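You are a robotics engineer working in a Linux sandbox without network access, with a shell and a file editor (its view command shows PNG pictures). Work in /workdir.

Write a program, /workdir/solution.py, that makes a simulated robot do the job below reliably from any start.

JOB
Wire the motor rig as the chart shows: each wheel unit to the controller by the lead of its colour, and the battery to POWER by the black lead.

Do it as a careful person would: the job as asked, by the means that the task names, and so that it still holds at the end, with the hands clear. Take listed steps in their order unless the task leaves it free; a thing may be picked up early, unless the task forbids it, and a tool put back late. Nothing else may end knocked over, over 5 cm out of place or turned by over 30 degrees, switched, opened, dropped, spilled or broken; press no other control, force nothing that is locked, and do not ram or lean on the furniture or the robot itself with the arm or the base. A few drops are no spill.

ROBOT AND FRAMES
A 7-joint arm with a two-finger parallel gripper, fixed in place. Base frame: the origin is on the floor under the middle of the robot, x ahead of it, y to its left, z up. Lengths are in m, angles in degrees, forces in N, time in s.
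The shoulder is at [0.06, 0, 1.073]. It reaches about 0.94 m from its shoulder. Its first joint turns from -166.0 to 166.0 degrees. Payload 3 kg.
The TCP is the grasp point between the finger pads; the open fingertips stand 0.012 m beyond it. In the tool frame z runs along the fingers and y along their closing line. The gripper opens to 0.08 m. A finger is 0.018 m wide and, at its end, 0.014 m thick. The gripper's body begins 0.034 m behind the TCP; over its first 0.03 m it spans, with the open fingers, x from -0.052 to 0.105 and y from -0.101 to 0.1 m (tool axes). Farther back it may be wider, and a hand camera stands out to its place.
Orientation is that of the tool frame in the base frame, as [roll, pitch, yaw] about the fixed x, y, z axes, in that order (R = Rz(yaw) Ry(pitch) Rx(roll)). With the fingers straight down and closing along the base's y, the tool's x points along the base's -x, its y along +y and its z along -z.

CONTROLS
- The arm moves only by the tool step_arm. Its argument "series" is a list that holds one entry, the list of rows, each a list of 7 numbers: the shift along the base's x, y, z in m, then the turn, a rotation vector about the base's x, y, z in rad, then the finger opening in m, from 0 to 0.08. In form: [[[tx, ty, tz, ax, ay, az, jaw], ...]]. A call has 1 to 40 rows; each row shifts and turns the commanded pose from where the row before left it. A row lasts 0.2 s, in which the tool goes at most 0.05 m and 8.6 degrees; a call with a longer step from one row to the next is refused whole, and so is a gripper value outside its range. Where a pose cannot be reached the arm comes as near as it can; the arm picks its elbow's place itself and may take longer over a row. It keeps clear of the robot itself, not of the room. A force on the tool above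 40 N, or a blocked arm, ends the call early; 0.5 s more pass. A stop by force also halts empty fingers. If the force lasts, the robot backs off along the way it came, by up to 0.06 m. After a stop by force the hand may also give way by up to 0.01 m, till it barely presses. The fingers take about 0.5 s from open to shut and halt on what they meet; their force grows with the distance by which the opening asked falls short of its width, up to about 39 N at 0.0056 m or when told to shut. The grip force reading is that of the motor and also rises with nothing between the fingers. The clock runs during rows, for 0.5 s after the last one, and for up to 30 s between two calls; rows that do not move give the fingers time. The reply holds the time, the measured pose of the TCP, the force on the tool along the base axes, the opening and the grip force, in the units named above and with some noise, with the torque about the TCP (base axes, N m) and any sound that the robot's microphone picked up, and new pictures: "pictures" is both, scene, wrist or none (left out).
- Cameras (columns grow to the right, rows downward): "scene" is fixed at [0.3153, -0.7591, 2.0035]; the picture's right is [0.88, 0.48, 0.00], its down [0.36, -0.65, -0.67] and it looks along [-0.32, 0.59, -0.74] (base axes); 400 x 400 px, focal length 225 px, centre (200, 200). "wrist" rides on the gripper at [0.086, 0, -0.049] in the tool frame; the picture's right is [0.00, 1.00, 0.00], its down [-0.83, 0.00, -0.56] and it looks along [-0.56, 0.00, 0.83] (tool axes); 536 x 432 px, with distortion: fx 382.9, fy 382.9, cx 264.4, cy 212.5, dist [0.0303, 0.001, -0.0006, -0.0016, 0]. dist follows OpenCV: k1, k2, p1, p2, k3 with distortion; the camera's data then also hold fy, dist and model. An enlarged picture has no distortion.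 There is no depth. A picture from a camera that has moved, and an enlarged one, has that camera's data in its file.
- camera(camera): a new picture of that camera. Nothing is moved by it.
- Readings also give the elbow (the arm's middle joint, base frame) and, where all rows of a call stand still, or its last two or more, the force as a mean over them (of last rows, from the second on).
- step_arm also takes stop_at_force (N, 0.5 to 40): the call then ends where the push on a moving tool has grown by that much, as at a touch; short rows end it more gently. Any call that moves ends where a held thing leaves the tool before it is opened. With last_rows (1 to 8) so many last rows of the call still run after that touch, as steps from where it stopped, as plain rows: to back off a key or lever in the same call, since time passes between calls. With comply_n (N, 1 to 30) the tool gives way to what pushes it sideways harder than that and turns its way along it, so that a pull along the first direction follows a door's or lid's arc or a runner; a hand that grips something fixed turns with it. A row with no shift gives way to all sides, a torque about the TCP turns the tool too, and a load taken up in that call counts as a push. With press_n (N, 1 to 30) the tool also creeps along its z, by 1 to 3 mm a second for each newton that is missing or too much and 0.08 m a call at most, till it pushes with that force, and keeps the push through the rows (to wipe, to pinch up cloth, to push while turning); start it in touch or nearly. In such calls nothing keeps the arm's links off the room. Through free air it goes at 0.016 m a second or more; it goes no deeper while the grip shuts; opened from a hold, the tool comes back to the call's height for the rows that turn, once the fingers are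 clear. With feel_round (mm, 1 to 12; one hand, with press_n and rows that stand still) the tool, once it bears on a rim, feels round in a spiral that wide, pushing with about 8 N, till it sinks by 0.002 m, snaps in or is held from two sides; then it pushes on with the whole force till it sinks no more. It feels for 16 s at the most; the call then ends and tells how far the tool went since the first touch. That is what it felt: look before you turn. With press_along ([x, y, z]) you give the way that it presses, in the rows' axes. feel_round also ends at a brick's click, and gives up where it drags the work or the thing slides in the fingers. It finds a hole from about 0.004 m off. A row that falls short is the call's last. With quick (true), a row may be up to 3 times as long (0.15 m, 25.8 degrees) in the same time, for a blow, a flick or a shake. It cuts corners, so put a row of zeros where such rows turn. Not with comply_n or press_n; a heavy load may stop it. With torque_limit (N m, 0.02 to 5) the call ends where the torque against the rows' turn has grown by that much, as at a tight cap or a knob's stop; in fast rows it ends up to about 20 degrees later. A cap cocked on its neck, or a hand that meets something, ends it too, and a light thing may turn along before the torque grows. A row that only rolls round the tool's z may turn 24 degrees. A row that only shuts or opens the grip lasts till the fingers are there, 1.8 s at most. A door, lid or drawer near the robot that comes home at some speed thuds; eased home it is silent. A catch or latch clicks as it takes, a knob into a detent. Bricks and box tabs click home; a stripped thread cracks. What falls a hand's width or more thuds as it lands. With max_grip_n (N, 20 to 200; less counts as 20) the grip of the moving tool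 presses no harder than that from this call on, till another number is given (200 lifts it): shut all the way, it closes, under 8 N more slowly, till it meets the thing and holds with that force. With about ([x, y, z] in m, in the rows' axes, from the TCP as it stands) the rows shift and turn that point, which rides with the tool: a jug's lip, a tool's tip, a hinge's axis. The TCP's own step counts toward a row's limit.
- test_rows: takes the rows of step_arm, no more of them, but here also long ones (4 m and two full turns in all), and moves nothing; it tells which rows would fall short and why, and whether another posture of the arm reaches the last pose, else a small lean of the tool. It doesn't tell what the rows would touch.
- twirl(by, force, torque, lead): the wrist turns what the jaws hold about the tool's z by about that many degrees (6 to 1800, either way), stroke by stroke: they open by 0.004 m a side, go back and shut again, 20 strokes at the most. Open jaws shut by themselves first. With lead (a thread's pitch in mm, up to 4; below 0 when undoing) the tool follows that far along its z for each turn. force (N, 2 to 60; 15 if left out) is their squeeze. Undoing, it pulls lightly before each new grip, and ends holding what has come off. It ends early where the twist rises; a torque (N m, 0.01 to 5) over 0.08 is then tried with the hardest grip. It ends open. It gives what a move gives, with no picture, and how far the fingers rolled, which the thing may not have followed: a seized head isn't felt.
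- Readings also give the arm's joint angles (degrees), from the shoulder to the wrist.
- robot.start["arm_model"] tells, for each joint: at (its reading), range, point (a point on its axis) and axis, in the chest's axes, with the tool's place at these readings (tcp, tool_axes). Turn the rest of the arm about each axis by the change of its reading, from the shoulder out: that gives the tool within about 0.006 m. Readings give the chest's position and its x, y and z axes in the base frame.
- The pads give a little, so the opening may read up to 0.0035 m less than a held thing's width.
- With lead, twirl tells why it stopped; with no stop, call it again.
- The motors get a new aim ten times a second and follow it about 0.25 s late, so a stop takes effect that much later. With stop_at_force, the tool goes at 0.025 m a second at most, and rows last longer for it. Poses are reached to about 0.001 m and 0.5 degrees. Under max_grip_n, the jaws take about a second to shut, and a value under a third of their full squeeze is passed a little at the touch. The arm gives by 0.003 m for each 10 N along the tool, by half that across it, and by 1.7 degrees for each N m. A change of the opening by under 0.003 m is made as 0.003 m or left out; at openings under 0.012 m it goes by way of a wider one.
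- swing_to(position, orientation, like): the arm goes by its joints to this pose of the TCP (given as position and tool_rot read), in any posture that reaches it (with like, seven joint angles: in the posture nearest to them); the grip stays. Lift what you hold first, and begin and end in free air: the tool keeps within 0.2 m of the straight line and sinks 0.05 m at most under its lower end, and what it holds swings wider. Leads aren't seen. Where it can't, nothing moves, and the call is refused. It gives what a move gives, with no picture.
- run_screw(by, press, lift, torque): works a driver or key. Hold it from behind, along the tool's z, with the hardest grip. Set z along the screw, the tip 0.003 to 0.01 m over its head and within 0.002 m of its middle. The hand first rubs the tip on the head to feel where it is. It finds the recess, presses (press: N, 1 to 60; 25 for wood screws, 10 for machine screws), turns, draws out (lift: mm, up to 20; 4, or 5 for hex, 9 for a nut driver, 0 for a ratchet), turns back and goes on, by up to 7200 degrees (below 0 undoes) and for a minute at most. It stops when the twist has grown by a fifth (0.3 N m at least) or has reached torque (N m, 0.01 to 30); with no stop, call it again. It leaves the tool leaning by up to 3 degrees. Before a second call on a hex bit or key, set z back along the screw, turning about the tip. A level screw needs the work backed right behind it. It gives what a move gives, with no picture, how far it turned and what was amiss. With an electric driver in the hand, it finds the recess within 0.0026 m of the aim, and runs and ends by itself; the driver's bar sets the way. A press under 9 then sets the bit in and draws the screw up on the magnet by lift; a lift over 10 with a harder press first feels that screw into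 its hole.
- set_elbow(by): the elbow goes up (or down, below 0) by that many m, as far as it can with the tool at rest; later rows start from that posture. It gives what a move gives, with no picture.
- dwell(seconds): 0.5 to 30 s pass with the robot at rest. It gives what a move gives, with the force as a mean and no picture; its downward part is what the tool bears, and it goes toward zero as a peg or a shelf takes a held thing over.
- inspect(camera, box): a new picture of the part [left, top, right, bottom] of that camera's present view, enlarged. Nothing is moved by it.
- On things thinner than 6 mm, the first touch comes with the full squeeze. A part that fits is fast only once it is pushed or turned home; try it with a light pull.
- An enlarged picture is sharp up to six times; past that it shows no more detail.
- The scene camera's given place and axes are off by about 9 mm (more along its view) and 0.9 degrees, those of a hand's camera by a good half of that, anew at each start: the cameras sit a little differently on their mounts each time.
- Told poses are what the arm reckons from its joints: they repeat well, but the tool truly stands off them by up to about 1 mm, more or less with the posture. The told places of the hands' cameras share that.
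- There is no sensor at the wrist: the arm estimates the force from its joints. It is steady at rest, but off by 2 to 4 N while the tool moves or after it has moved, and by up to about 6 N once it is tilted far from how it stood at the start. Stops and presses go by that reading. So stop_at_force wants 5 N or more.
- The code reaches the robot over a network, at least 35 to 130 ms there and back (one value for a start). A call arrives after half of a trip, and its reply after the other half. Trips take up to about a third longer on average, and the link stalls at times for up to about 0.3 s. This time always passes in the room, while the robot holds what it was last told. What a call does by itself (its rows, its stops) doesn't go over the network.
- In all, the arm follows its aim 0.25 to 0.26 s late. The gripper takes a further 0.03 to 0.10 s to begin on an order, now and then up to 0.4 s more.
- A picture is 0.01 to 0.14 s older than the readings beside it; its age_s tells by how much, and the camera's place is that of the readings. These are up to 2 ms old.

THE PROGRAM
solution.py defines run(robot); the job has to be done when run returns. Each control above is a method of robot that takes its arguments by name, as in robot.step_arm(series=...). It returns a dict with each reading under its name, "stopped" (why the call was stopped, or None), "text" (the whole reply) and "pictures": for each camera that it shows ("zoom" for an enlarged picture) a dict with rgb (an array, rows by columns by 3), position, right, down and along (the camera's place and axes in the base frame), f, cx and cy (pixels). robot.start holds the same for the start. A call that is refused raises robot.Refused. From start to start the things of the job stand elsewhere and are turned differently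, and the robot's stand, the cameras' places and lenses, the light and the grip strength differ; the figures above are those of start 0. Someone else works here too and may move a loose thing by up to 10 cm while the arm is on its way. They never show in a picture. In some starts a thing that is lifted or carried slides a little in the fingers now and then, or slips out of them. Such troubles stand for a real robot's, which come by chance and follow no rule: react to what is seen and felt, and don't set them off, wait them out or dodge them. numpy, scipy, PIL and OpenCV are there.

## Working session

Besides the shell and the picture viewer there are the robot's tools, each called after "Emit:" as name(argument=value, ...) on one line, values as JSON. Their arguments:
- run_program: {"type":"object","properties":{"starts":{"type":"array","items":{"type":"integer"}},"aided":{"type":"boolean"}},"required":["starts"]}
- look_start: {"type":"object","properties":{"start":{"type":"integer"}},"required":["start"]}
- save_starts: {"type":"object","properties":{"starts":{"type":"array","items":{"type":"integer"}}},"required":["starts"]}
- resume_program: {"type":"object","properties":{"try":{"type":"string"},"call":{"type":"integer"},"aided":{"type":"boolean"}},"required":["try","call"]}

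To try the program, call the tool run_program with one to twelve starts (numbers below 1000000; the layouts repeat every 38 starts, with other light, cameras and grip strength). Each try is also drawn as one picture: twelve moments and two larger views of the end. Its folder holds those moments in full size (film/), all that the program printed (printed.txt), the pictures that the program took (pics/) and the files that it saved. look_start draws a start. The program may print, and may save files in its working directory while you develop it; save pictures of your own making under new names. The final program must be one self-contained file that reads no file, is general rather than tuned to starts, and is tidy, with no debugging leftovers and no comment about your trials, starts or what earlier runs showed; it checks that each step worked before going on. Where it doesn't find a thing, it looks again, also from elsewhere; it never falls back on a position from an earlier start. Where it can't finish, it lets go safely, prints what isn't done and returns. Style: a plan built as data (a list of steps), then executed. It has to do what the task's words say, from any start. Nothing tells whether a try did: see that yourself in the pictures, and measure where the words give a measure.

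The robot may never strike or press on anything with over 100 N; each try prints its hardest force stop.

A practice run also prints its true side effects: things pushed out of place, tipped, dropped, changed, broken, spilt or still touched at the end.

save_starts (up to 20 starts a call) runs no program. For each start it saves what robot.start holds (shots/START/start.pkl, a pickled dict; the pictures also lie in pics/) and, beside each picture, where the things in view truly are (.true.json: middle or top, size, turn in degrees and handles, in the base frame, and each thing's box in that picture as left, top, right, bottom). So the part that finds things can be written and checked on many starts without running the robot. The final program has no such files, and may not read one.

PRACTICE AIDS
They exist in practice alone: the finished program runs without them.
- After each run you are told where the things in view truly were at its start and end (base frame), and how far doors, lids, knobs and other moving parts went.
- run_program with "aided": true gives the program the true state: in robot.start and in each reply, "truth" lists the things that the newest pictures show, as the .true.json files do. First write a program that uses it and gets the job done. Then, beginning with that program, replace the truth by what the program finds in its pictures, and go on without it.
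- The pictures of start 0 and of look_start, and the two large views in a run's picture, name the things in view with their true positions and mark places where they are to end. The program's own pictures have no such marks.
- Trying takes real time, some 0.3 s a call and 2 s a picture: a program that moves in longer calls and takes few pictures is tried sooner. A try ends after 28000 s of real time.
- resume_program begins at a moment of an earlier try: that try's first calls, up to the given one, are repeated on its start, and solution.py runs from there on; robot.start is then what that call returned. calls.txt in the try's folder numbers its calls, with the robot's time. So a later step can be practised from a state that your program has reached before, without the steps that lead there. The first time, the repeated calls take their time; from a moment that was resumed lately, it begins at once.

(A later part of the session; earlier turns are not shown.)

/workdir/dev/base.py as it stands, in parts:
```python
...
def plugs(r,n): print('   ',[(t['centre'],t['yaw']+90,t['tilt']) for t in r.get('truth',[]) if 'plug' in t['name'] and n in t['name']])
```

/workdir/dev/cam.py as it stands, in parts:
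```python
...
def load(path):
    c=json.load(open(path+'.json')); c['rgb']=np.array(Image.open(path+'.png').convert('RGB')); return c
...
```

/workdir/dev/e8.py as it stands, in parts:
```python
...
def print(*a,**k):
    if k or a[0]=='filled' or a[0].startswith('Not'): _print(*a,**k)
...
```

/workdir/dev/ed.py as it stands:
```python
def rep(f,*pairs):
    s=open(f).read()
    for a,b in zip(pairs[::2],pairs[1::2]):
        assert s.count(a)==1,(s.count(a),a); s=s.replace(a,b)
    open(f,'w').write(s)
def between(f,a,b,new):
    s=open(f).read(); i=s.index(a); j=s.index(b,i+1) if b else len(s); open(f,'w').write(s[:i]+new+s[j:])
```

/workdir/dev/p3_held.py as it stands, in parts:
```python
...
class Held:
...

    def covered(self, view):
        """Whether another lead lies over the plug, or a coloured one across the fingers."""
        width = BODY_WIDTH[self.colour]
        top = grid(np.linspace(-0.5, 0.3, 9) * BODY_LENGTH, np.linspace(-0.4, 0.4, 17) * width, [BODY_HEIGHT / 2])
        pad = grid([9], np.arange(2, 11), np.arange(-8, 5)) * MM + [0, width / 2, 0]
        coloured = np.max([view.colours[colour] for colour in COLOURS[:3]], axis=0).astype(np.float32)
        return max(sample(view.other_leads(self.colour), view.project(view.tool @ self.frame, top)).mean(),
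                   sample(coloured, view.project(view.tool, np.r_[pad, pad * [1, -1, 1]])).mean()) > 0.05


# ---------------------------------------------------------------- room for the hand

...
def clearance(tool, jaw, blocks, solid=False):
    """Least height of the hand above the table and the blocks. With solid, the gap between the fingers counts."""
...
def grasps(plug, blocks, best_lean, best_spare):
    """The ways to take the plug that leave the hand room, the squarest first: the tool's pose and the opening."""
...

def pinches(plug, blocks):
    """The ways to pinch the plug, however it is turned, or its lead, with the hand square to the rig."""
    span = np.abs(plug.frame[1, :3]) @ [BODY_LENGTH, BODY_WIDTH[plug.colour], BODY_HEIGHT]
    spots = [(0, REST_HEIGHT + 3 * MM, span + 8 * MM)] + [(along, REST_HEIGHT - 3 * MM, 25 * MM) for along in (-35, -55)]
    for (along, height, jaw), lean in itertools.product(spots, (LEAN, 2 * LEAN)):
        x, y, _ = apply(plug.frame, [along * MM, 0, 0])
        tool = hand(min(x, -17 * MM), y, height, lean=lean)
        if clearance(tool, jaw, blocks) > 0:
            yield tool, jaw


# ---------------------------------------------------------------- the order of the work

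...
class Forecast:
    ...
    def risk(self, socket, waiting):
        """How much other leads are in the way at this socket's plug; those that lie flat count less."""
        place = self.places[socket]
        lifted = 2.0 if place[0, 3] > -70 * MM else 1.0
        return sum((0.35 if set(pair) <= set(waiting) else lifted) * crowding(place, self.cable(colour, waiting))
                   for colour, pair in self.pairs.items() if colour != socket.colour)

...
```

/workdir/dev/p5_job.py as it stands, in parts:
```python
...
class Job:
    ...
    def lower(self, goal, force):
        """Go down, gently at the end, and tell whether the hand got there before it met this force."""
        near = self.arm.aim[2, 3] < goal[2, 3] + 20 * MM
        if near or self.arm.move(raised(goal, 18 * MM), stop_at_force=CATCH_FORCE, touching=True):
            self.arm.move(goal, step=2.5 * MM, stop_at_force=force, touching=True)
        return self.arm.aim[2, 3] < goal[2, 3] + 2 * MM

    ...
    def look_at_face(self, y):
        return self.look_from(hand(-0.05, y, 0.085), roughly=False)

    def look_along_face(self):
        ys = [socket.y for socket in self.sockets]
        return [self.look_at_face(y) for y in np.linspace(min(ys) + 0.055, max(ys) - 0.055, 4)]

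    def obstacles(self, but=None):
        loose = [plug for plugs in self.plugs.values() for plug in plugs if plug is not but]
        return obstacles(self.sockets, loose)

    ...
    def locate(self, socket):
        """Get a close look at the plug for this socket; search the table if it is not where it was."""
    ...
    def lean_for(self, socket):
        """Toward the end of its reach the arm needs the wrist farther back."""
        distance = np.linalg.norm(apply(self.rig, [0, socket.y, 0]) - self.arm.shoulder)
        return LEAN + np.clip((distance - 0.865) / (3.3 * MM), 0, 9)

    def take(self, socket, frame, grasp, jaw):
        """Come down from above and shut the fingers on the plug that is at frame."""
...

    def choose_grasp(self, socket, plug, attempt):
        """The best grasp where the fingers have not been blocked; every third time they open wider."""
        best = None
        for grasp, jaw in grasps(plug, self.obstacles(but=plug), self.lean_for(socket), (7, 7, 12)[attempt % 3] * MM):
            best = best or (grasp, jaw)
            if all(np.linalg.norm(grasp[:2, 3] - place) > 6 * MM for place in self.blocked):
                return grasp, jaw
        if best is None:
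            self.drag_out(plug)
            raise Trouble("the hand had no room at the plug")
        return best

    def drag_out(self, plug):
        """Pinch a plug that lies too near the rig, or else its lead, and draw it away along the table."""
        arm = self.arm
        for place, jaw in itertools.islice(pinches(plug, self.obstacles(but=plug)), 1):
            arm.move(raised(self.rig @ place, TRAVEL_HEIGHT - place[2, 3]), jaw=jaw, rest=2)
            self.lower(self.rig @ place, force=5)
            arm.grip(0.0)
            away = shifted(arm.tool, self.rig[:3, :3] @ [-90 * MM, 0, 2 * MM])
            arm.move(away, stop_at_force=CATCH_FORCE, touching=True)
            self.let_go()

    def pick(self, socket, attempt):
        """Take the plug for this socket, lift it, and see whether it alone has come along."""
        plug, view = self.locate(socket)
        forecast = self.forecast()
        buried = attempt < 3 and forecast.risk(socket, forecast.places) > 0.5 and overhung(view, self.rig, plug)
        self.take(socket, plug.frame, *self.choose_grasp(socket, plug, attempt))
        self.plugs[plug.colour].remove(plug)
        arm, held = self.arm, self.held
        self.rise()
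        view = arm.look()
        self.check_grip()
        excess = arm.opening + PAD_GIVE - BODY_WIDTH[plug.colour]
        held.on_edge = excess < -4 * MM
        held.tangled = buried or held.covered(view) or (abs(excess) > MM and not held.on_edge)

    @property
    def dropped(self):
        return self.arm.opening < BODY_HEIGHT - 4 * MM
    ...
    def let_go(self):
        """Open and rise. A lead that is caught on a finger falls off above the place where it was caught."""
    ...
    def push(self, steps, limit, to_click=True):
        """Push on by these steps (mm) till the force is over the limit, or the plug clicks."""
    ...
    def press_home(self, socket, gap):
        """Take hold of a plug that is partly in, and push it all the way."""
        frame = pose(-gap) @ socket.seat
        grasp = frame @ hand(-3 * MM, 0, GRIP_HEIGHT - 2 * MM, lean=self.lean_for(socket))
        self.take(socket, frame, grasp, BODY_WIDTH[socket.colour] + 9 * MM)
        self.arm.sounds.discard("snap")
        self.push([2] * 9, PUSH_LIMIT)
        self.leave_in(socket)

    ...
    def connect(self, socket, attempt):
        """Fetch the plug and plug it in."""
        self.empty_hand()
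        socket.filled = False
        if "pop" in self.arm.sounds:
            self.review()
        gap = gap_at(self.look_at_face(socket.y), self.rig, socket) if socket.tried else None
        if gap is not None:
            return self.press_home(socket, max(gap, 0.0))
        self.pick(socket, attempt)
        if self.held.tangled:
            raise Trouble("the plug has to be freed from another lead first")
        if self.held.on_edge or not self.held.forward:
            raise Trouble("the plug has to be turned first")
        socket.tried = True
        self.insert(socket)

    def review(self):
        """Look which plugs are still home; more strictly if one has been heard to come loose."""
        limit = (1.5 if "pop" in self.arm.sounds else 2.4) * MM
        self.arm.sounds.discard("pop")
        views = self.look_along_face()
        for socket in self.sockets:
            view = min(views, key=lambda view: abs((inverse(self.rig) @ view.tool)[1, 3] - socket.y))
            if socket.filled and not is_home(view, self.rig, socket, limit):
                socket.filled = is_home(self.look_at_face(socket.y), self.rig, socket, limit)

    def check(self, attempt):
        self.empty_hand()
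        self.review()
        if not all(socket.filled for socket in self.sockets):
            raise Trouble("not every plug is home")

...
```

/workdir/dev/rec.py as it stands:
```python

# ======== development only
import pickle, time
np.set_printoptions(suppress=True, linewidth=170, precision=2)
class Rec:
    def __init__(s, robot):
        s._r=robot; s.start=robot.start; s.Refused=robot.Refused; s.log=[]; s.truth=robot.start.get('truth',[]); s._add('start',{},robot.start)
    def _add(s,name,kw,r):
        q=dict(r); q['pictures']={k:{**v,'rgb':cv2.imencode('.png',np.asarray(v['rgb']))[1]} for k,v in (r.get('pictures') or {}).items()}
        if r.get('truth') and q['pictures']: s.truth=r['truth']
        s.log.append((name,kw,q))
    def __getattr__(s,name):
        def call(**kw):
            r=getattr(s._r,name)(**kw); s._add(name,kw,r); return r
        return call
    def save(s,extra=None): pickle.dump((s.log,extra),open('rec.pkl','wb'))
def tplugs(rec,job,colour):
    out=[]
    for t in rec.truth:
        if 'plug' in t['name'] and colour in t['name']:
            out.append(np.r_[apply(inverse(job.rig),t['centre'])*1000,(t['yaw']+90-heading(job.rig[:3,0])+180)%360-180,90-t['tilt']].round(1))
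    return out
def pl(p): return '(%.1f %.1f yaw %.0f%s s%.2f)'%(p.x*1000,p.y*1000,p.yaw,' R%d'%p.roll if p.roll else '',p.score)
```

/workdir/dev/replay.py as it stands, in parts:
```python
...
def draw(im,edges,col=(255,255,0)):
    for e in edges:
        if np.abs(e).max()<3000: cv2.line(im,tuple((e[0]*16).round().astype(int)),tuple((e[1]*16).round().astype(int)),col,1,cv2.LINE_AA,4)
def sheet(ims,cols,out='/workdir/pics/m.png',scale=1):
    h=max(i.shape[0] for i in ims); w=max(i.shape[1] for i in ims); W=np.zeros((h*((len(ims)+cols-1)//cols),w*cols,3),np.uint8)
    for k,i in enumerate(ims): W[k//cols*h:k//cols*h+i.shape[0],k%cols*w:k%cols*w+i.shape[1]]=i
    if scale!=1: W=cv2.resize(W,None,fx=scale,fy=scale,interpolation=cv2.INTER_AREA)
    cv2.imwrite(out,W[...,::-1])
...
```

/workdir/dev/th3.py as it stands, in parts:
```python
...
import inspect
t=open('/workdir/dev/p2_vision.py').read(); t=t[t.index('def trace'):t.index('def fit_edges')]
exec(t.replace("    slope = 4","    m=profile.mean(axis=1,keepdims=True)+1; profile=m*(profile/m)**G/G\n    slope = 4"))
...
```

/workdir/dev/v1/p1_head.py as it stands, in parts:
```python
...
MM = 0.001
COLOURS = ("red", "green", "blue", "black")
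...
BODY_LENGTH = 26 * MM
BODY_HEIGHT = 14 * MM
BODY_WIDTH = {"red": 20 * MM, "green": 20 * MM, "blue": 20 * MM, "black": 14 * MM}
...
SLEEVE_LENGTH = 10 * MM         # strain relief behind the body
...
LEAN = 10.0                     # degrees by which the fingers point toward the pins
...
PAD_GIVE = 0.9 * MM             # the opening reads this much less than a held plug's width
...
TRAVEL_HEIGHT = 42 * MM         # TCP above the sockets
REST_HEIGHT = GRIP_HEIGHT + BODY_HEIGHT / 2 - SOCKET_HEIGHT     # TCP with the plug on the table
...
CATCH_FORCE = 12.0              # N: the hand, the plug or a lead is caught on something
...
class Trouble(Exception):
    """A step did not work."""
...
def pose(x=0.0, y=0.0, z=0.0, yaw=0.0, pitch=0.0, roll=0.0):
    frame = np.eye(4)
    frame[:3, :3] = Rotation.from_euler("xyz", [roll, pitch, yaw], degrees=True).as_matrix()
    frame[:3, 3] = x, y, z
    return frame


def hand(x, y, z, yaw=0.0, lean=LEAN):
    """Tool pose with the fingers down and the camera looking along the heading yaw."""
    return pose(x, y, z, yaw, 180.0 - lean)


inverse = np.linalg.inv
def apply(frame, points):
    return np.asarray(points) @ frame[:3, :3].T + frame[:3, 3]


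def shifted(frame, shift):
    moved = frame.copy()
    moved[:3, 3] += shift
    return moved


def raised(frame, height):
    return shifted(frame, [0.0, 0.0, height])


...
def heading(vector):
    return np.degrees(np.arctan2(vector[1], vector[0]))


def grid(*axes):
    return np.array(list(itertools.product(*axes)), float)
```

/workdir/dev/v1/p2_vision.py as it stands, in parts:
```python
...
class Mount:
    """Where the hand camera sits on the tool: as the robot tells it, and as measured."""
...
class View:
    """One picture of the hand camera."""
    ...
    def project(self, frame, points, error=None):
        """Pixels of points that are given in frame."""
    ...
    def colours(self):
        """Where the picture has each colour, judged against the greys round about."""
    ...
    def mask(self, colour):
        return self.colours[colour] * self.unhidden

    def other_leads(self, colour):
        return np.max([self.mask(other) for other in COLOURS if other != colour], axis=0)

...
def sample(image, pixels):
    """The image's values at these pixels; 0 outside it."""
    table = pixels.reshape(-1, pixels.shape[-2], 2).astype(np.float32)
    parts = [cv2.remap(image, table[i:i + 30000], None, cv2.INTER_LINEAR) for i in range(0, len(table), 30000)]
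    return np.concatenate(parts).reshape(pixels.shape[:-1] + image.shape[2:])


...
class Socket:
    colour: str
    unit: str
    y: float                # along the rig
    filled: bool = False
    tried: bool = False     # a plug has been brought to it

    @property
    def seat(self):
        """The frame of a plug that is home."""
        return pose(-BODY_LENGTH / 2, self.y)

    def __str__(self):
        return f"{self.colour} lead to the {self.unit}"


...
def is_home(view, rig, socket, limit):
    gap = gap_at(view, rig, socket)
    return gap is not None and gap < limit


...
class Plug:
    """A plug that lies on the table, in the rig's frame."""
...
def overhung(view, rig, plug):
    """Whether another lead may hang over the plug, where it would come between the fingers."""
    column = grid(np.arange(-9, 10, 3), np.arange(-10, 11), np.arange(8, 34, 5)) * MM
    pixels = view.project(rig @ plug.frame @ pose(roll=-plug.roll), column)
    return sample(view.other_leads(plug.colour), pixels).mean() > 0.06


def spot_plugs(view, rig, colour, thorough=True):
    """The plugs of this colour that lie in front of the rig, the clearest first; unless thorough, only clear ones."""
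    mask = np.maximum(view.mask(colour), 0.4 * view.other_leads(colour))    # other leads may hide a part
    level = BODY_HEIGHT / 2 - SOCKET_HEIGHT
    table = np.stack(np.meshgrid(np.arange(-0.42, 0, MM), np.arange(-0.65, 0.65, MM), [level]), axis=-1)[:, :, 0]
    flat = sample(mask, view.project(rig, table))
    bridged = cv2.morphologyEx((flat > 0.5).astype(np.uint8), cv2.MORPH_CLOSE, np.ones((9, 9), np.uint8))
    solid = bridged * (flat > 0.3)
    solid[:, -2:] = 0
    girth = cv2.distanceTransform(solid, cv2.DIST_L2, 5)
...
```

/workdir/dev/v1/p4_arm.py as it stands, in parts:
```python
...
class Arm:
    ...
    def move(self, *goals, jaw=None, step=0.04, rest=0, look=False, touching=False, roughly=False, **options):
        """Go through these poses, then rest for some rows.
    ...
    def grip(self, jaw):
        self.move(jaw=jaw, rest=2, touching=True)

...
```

View /workdir/pics/m.png

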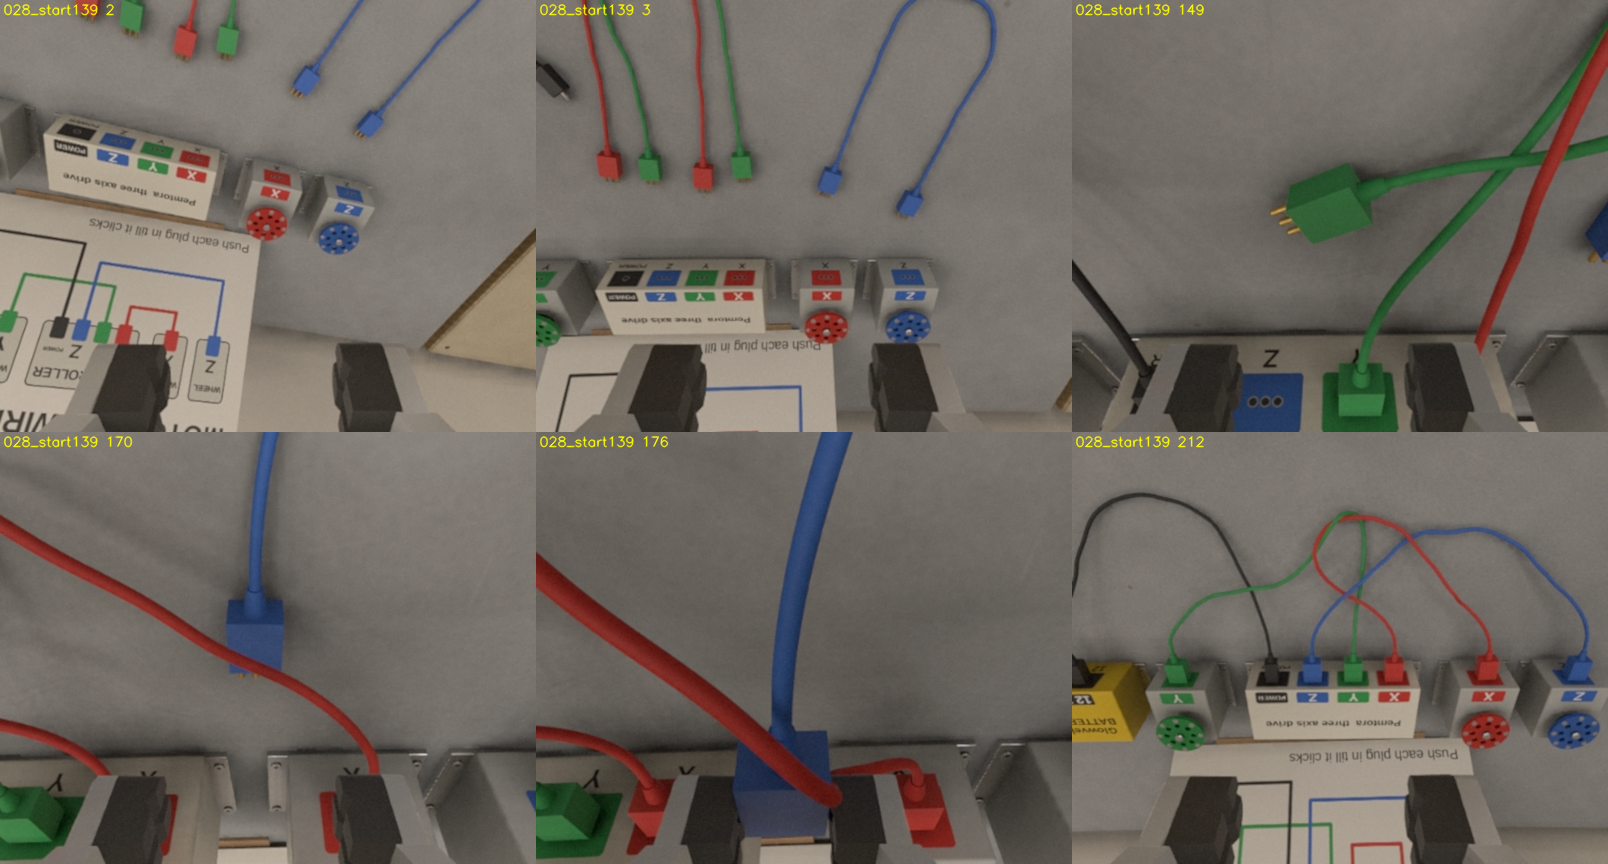

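```bash
cd /workdir/dev; grep -l overhung t*.py; ls ../runs | cut -d_ -f1 | uniq -c | tr '\n' ' '; nproc; cat > t15.py <<'E'
# all pick views: overhung measure against outcome
exec(open('/workdir/dev/replay.py').read())
import re,os
from multiprocessing import Pool
def one(d):
    f='/workdir/runs/%s/'%d
    if not os.path.exists(f+'rec.pkl') or not os.path.exists(f+'log.txt'): return []
    log,ex=pickle.load(open(f+'rec.pkl','rb'))
    if not ex or ex.get('rig') is None: return []
    L=open(f+'log.txt').read().split('\n'); out=[]
    for i,l in enumerate(L):
        m=re.match(r'\[(\d+)\]\s+saw (\w+) \((\S+) (\S+) yaw (\S+)( R\S+)? s',l)
        if not m: continue
        nxt=[x for x in L[i+1:i+6] if re.search('saw|picked|TROUBLE',x)]
        if not nxt or 'saw' in nxt[0]: continue
        n=int(m[1]); p=log[n][2]['pictures'].get('wrist')
        if p is None: continue
        out.append(dict(run=d,n=n,pic=p,rig=ex['rig'],mount=ex['mount'],plug=(m[2],float(m[3])/1e3,float(m[4])/1e3,float(m[5]),float(m[6][2:]) if m[6] else 0),res=nxt[0],
             allp=re.findall(r'\((\S+) (\S+) yaw (\S+)( R\S+)? s',l),nextpos=log[min(n+1,len(log)-1)][2].get('position')))
    return out
D=[d for d in sorted(os.listdir('/workdir/runs')) if int(d[:3])>=14]
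R=sum(Pool(4).map(one,D),[])
for r in R:
    if r['nextpos'] is None: continue
    t=apply(inverse(r['rig']),r['nextpos']); q=min(r['allp'],key=lambda q:np.hypot(float(q[0])/1e3-t[0],float(q[1])/1e3-t[1]))
    r['plug']=(r['plug'][0],float(q[0])/1e3,float(q[1])/1e3,float(q[2]),float(q[3][2:]) if q[3] else 0)
pickle.dump(R,open('picks.pkl','wb')); print(len(R))
E
python3 t15.py; cat > t16.py <<'E'
exec(open('/workdir/dev/replay.py').read())
import re
R=pickle.load(open('picks.pkl','rb'))
def view_of(r):
    m=Mount(); m.told,m.error=r['mount']; return View({**r['pic'],'rgb':cv2.imdecode(r['pic']['rgb'],1)},m,0.04)
def bad(r):
    s=r['res']
    if 'TROUBLE' in s: return 'T'
    w=float(s.split('picked')[1].split()[0]); ex=w+PAD_GIVE-BODY_WIDTH[r['plug'][0]]
    if ex<-.004: return 'e'
    c=s.split('cover')[1].split()[0] if 'cover' in s else '0'
    return 'C' if abs(ex)>.001 or c=='True' or (c!='False' and float(c)>0.05) else '.'
if __name__=='__main__':
  rows=[]
  for k,r in enumerate(R):
    v=view_of(r); p=Plug(*r['plug'])
    column = grid(np.arange(-9, 10, 3), np.arange(-10, 11), np.arange(8, 34, 5)) * MM
    o=sample(v.other_leads(p.colour), v.project(r['rig'] @ p.frame @ pose(roll=-p.roll), column)).mean()
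    rows.append((o,bad(r),k))
  pickle.dump(rows,open('rows.pkl','wb'))
  for lo,hi in ((0,.005),(.005,.02),(.02,.04),(.04,.06),(.06,.09),(.09,.13),(.13,.2),(.2,1)):
    s=[b for o,b,k in rows if lo<=o<hi]; print(lo,hi,{c:s.count(c) for c in '.eCT'})
  print([(R[k]['run'],round(o,2),b) for o,b,k in rows if R[k]['run'][:3] in('028','024','014') and (o>.03 or b!='.')])
E
python3 t16.py
```

```text
t8.py
      1 002       1 003       1 004       1 005       1 006       1 007       3 008       1 009       1 010       1 011       3 012       8 013      12 014      10 015       1 016       8 017       1 018       1 019       1 020      12 021       1 022       1 023      12 024      12 025       1 026       1 027      12 028 2
726
0 0.005 {'.': 449, 'e': 4, 'C': 2, 'T': 9}
0.005 0.02 {'.': 37, 'e': 1, 'C': 1, 'T': 1}
0.02 0.04 {'.': 30, 'e': 2, 'C': 0, 'T': 1}
0.04 0.06 {'.': 23, 'e': 0, 'C': 0, 'T': 2}
0.06 0.09 {'.': 34, 'e': 7, 'C': 1, 'T': 6}
0.09 0.13 {'.': 30, 'e': 10, 'C': 3, 'T': 8}
0.13 0.2 {'.': 20, 'e': 5, 'C': 11, 'T': 5}
0.2 1 {'.': 11, 'e': 0, 'C': 7, 'T': 6}
[('014_start1', np.float32(0.07), '.'), ('014_start11', np.float32(0.15), '.'), ('014_start11', np.float32(0.08), '.'), ('014_start13', np.float32(0.04), '.'), ('014_start13', np.float32(0.03), '.'), ('014_start13', np.float32(0.04), '.'), ('014_start15', np.float32(0.07), '.'), ('014_start16', np.float32(0.12), '.'), ('014_start17', np.float32(0.09), '.'), ('014_start17', np.float32(0.04), '.'), ('014_start18', np.float32(0.07), '.'), ('014_start18', np.float32(0.05), '.'), ('014_start6', np.float32(0.18), '.'), ('014_start6', np.float32(0.09), '.'), ('014_start6', np.float32(0.11), '.'), ('014_start6', np.float32(0.14), '.'), ('014_start6', np.float32(0.07), '.'), ('014_start8', np.float32(0.04), '.'), ('014_start9',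 np.float32(0.05), '.'), ('014_start9', np.float32(0.03), '.'), ('014_start9', np.float32(0.04), '.'), ('014_start9', np.float32(0.03), '.'), ('024_start114', np.float32(0.06), '.'), ('024_start117', np.float32(0.06), '.'), ('024_start77', np.float32(0.08), '.'), ('024_start80', np.float32(0.03), '.'), ('024_start80', np.float32(0.06), '.'), ('024_start82', np.float32(0.14), '.'), ('024_start82', np.float32(0.11), '.'), ('024_start82', np.float32(0.13), '.'), ('024_start82', np.float32(0.14), '.'), ('024_start89', np.float32(0.03), '.'), ('024_start92', np.float32(0.12), '.'), ('024_start92', np.float32(0.13), '.'), ('024_start94', np.float32(0.07), '.'), ('024_start94', np.float32(0.04), '.'), ('028_start101', np.float32(0.0), 'e'), ('028_start101', np.float32(0.12), 'T'), ('028_start101', np.float32(0.05), 'T'), ('028_start139', np.float32(0.17), 'C'), ('028_start58', np.float32(0.05), '.'), ('028_start59', np.float32(0.05), '.'), ('028_start63', np.float32(0.0), 'e'), ('028_start63', np.float32(0.13), 'T'), ('028_start63', np.float32(0.07), '.'), ('028_start65', np.float32(0.07), '.'), ('028_start66', np.float32(0.05), '.'), ('028_start66', np.float32(0.07), '.')]
```

```bash
cd /workdir/dev; cat > t17.py <<'E'
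__name__='x'
exec(open('t16.py').read())
rows=pickle.load(open('rows.pkl','rb'))
def tile(k,label):
    r=R[k]; v=view_of(r); p=Plug(*r['plug']); c=v.project(r['rig']@p.frame,[[0,0,0]])[0].astype(int)
    im=cv2.copyMakeBorder((255*(v.rgb/255)**.7).astype(np.uint8),200,200,200,200,0)[c[1]+200-170:c[1]+200+130,c[0]+200-130:c[0]+200+130]
    im=cv2.resize(im,None,fx=.62,fy=.62,interpolation=cv2.INTER_AREA); txt(im,label); return im
if len(sys.argv)>1:
  sel=[(o,b,k) for o,b,k in rows if eval(sys.argv[1])]
  print(len(sel)); sel=sel[::int(np.ceil(len(sel)/60))]
  sheet([tile(k,'%d %s %.2f'%(k,b,o)) for o,b,k in sel],10)
E
python3 t17.py "o>.06 and b=='.'"; cp ../pics/m.png ../pics/m1.png; python3 t17.py "b in 'CT' and o>.004"
```

```text
95
52
```

View /workdir/pics/m1.png

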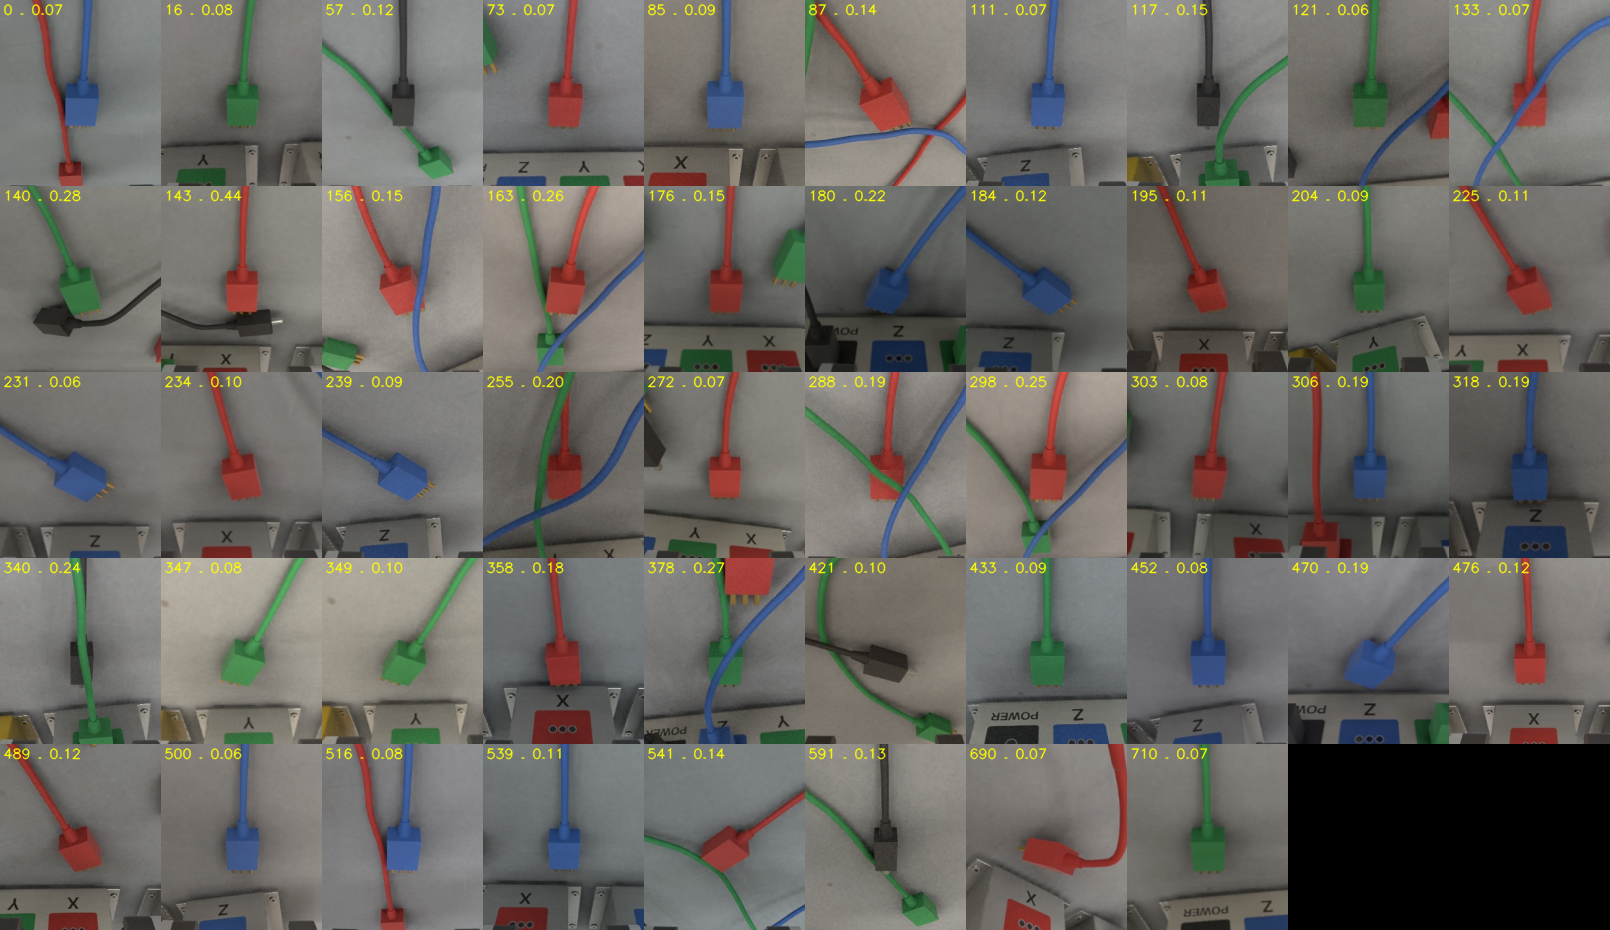

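View /workdir/pics/m.png

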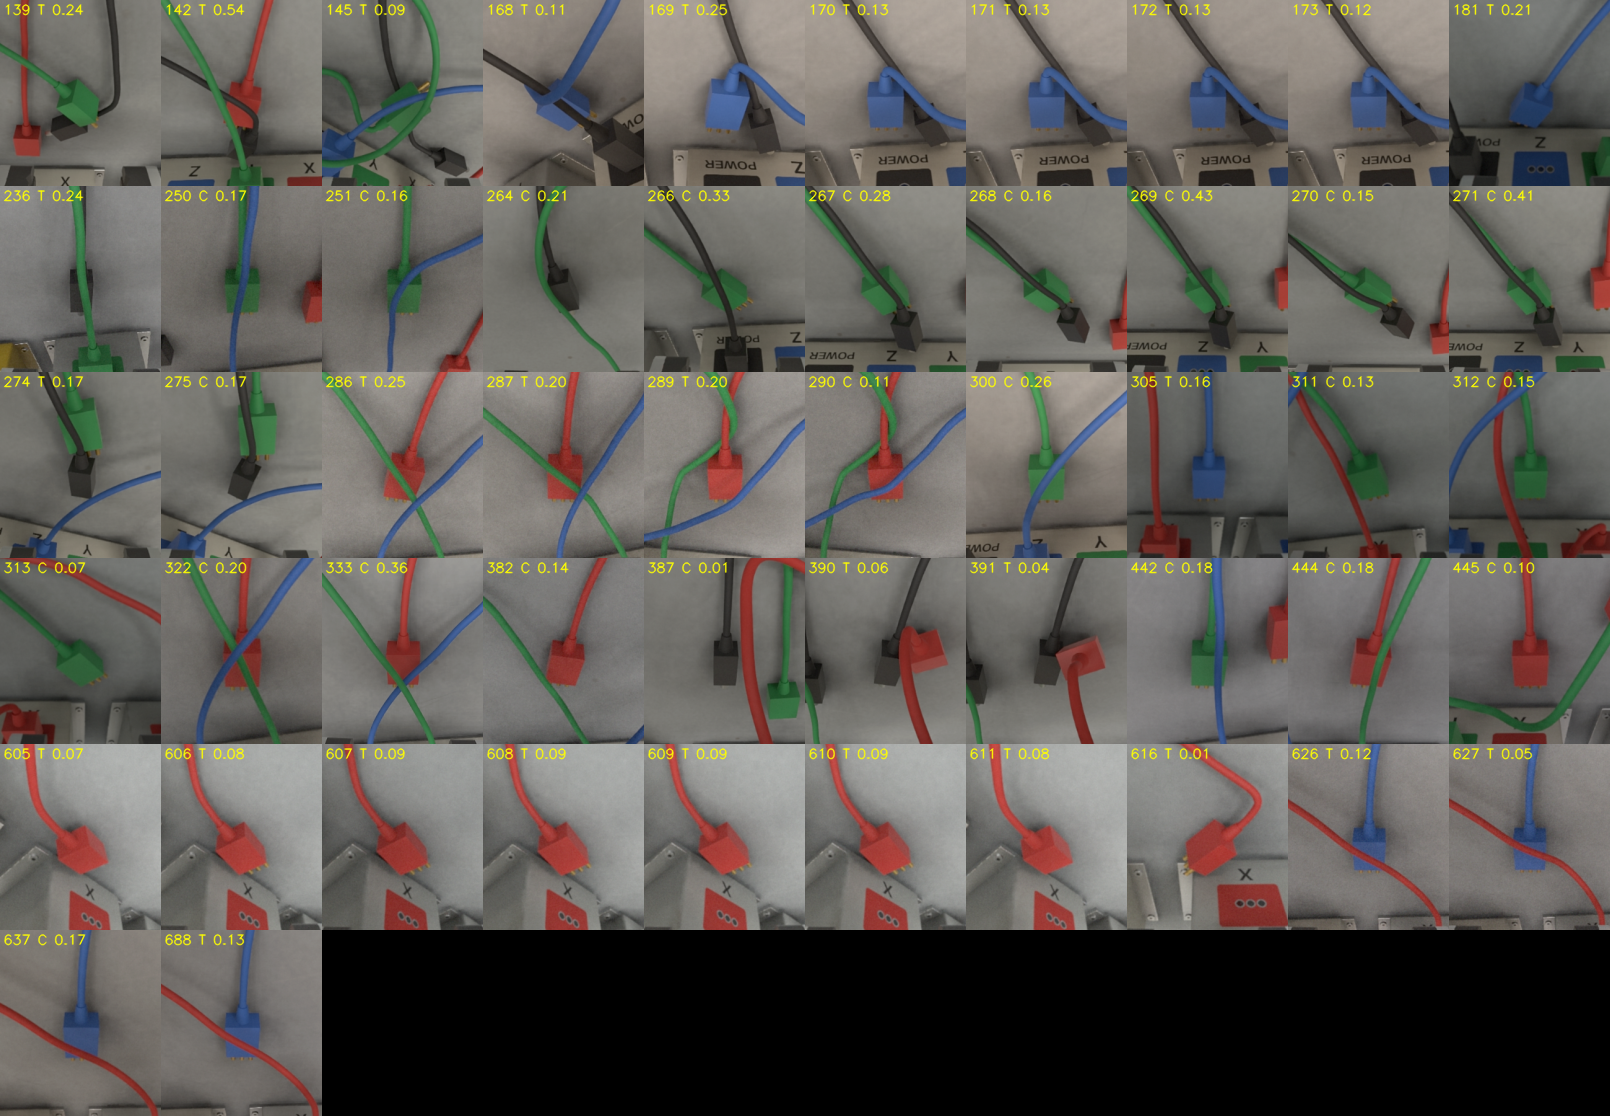

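```bash
cd /workdir/dev; sed -n '/^def gap_at/,/^# ---/p' p2_vision.py; python3 - <<'E'
from ed import *
rep('p2_vision.py','''def spot_plugs(view, rig, colour, thorough=True):
''','''def crossed(view, frame, colour):
    """Whether another lead hides a part of the top of the plug that is at frame."""
    size = [BODY_LENGTH, BODY_WIDTH[colour], BODY_HEIGHT]
    top = grid(np.linspace(-0.5, 0.3, 9), np.linspace(-0.4, 0.4, 17), [0.5]) * size
    return sample(view.other_leads(colour), view.project(frame, top)).mean() > 0.05


def free_stretches(view, rig, plug):
    """Follow the plug's cable, and give a frame on it wherever no other lead is near."""
    def share(mask, frame, points):
        return sample(mask, view.project(rig @ frame, points * MM)).mean()

    own, others = view.mask(plug.colour), view.other_leads(plug.colour)
    stretch = grid(np.arange(-10, 0), np.arange(-2, 3), [0])
    room = grid(np.arange(-14, 15, 2), np.arange(-24, 25, 2), [0, 15, 30])
    frame = plug.frame @ pose(-BODY_LENGTH / 2 - SLEEVE_LENGTH, roll=-plug.roll)
    for count in range(6):
        frame = max((frame @ pose(yaw=turn) for turn in range(-27, 28, 3)), key=lambda f: share(own, f, stretch))
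        if share(np.maximum(own, others), frame, stretch) < 0.5:
            return
        frame = frame @ pose(-10 * MM, 0, -0.8 * MM)
        if count > 0 and share(others, frame, room) < 0.01:
            yield frame


def spot_plugs(view, rig, colour, thorough=True):
''')
between('p3_held.py','    def covered(self, view):','# ---------------------------------------------------------------- room','''    def covered(self, view):
        """Whether another lead lies over the plug, or a coloured one across the fingers."""
        pad = grid([9], np.arange(2, 11), np.arange(-8, 5)) * MM + [0, BODY_WIDTH[self.colour] / 2, 0]
        coloured = np.max([view.colours[colour] for colour in COLOURS[:3]], axis=0).astype(np.float32)
        return (crossed(view, view.tool @ self.frame, self.colour)
                or sample(coloured, view.project(view.tool, np.r_[pad, pad * [1, -1, 1]])).mean() > 0.05)


''')
between('p3_held.py','def pinches(plug, blocks):','# ---------------------------------------------------------------- the order','''def pinches(view, rig, plug):
    """Ways to draw a plug out, by its body, however it is turned, or by its cable: tool's pose, opening and shift."""
    if not crossed(view, rig @ plug.frame, plug.colour):
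        span = np.abs(plug.frame[1, :3]) @ [BODY_LENGTH, BODY_WIDTH[plug.colour], BODY_HEIGHT]
        for lean in (LEAN, 2 * LEAN):
            yield hand(min(plug.x, -17 * MM), plug.y, REST_HEIGHT + 3 * MM, lean=lean), span + 8 * MM, [-90 * MM, 0]
    for frame in free_stretches(view, rig, plug):
        for yaw, lean in ((np.clip(heading(frame[:3, 0]), -60, 60), LEAN), (0, 2 * LEAN)):
            yield hand(*frame[:2, 3], REST_HEIGHT - 3 * MM, yaw, lean), 18 * MM, (frame - plug.frame)[:2, 3]


''')
E
cat > t18.py <<'E'
import sys; A=sys.argv[1:]; sys.argv=sys.argv[:1]
exec(open('t17.py').read())
ims=[];cnt={}
for o,b,k in rows:
    r=R[k]; v=view_of(r); p=Plug(*r['plug']); c=crossed(v,r['rig']@p.frame,p.colour); cnt[b,bool(c)]=cnt.get((b,bool(c)),0)+1
    if c:
        im=(255*(v.rgb/255)**.7).astype(np.uint8).copy()
        for f in free_stretches(v,r['rig'],p): draw(im,v.project(r['rig']@f,np.array([[[0,-.009,0],[0,.009,0]]])),(255,255,0))
        im=cv2.resize(im[:330,120:410],None,fx=.55,fy=.55,interpolation=cv2.INTER_AREA); txt(im,'%d %s %s'%(k,b,r['run'][:3])); ims.append(im)
print(cnt); sheet(ims[:60],10)
E
python3 t18.py
```

```text
def gap_at(view, rig, socket):
    """How far the body of the plug in this socket stands off the panel; None if there is no plug."""
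    a, b, c = BODY_LENGTH / 2, BODY_WIDTH[socket.colour] / 2, BODY_HEIGHT / 2
    seat = rig @ socket.seat
    back = grid([-a], np.linspace(-b, b, 9)[1:-1], np.linspace(-c, c, 9)[1:5])
    if sample(view.mask(socket.colour), view.project(seat, back)).mean() < 0.6:
        return None
    half = np.array([[[-a, 5 * MM, -c], [-a, b, -c]],                   # back face, below
                     [[-a, 0, c], [-a, b, c]],                          # back face, above
                     [[a - 0.5 * MM, 0, c], [a - 0.5 * MM, b, c]]])     # front, above
    edges = np.r_[half, half * [1, -1, 1]]
    tried = grid(np.arange(-2, 9.1, 0.25) * MM, np.arange(-2, 5))   # gap, and sag in degrees
    edges = np.array([apply(pose(a - gap, pitch=-sag) @ pose(-a), edges) for gap, sag in tried])
    strength = np.linalg.norm(contrast(view, view.project(seat, edges), 1), axis=-1)
    return tried[np.argmax(np.sqrt(strength).sum(axis=1)), 0]


def is_home(view, rig, socket, limit):
    gap = gap_at(view, rig, socket)
    return gap is not None and gap < limit


# ---------------------------------------------------------------- the plugs
{('.', False): 617, ('.', True): 17, ('T', False): 28, ('T', True): 10, ('C', True): 16, ('C', False): 9, ('e', False): 28, ('e', True): 1}
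```

View /workdir/pics/m.png

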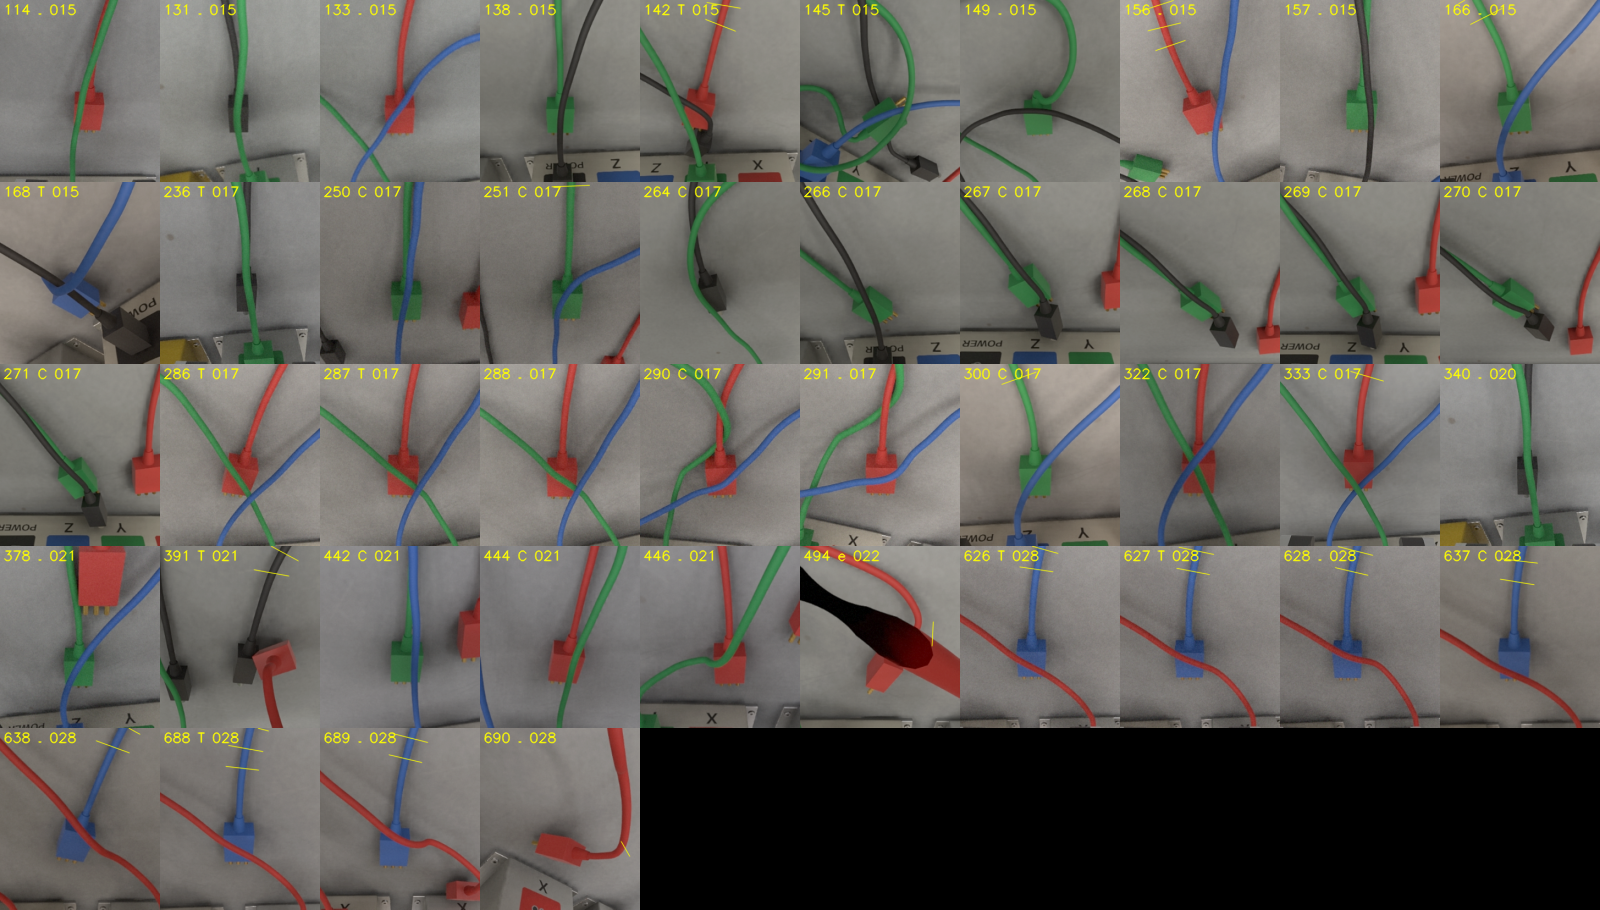

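```bash
cd /workdir/dev; python3 - <<'E'
from ed import *
between('p5_job.py','    def choose_grasp(self','        self.plugs[plug.colour].remove(plug)\n        arm, held','''    def choose_grasp(self, socket, plug, attempt):
        """The best grasp, if any, where the fingers have not been blocked; every third time they open wider."""
        best = None
        for grasp, jaw in grasps(plug, self.obstacles(but=plug), self.lean_for(socket), (7, 7, 12)[attempt % 3] * MM):
            best = best or (grasp, jaw)
            if all(np.linalg.norm(grasp[:2, 3] - place) > 6 * MM for place in self.blocked):
                return grasp, jaw
        return best

    def drag_out(self, plug, view):
        """Pinch the plug or its cable and draw it along the table. Tells whether the hand had room for that."""
        arm, blocks = self.arm, self.obstacles(but=plug)
        for place, jaw, (x, y) in pinches(view, self.rig, plug):
            if clearance(place, jaw, blocks) > 0:
                arm.move(raised(self.rig @ place, TRAVEL_HEIGHT - place[2, 3]), jaw=jaw, step=0.02)
                self.lower(self.rig @ place, force=5)
                arm.grip(0.0)
                away = shifted(arm.tool, self.rig[:3, :3] @ [x, y, 2 * MM])
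                arm.move(away, stop_at_force=CATCH_FORCE, touching=True)
                self.let_go()
                known = self.plugs[plug.colour]
                known[known.index(plug)] = replace(plug, x=plug.x + x, y=plug.y + y)
                return True
        return False

    def pick(self, socket, attempt):
        """Take the plug for this socket, lift it, and see whether it alone has come along.

        A plug that lies too near the rig or under another lead is drawn out first.
        """
        plug, view = self.locate(socket)
        grasp = self.choose_grasp(socket, plug, attempt)
        awkward = grasp is None or (attempt < 3 and crossed(view, self.rig @ plug.frame, plug.colour))
        if awkward and self.drag_out(plug, view):
            plug, view = self.locate(socket)
            grasp = self.choose_grasp(socket, plug, attempt)
        if grasp is None:
            raise Trouble("the hand has no room at the plug")
        forecast = self.forecast()
        buried = attempt < 3 and forecast.risk(socket, forecast.places) > 0.5 and overhung(view, self.rig, plug)
        self.take(socket, plug.frame, *grasp)
''')
rep('p2_vision.py','''    tried: bool = False     # a plug has been brought to it
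''','''    tries: int = 0          # how often a plug has been pushed at it
''')
rep('p5_job.py',"if socket.tried else None","if socket.tries else None",
"        socket.tried = True\n","        socket.tries += 1\n",
'''        self.arm.sounds.discard("snap")
        self.push([2] * 9''','''        socket.tries += 1
        self.arm.sounds.discard("snap")
        self.push([2] * 9''')
between('p5_job.py','    def review(self):','    def check(self','''    def review(self):
        """Look which plugs are still home; less strictly after a second push, unless one was heard to come loose."""
        loosened = "pop" in self.arm.sounds
        self.arm.sounds.discard("pop")
        views = self.look_along_face()
        for socket in self.sockets:
            limit = (1.6 if loosened or socket.tries < 2 else 2.4) * MM
            view = min(views, key=lambda view: abs((inverse(self.rig) @ view.tool)[1, 3] - socket.y))
            if socket.filled and not is_home(view, self.rig, socket, limit):
                socket.filled = is_home(self.look_at_face(socket.y), self.rig, socket, limit)

''')
E
grep -n "tried" p5_job.py; grep -h "POP\|pop" ../runs/*/log.txt | head -5; grep -h "^filled" ../runs/0{14,21,24,28}*/printed.txt | sed 's/.*|//' | tr ' ' '\n' | sort -n | uniq -c | tr '\n' ';'; grep -h "PRESS HOME" ../runs/*/log.txt; bash b.sh e5.py
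```

```text
[143]     heard pop
[145]     heard pop
[140]     heard pop
[87]     heard pop
[225]     heard pop
      3 -0.8;      5 -0.5;     19 -0.2;     48 ;     55 0.0;     73 0.2;     88 0.5;     70 0.8;     36 1.0;     17 1.2;      6 1.5;      3 1.8;      1 2.8;[191]   PRESS HOME 0.001
[422]   PRESS HOME 0.00075
```

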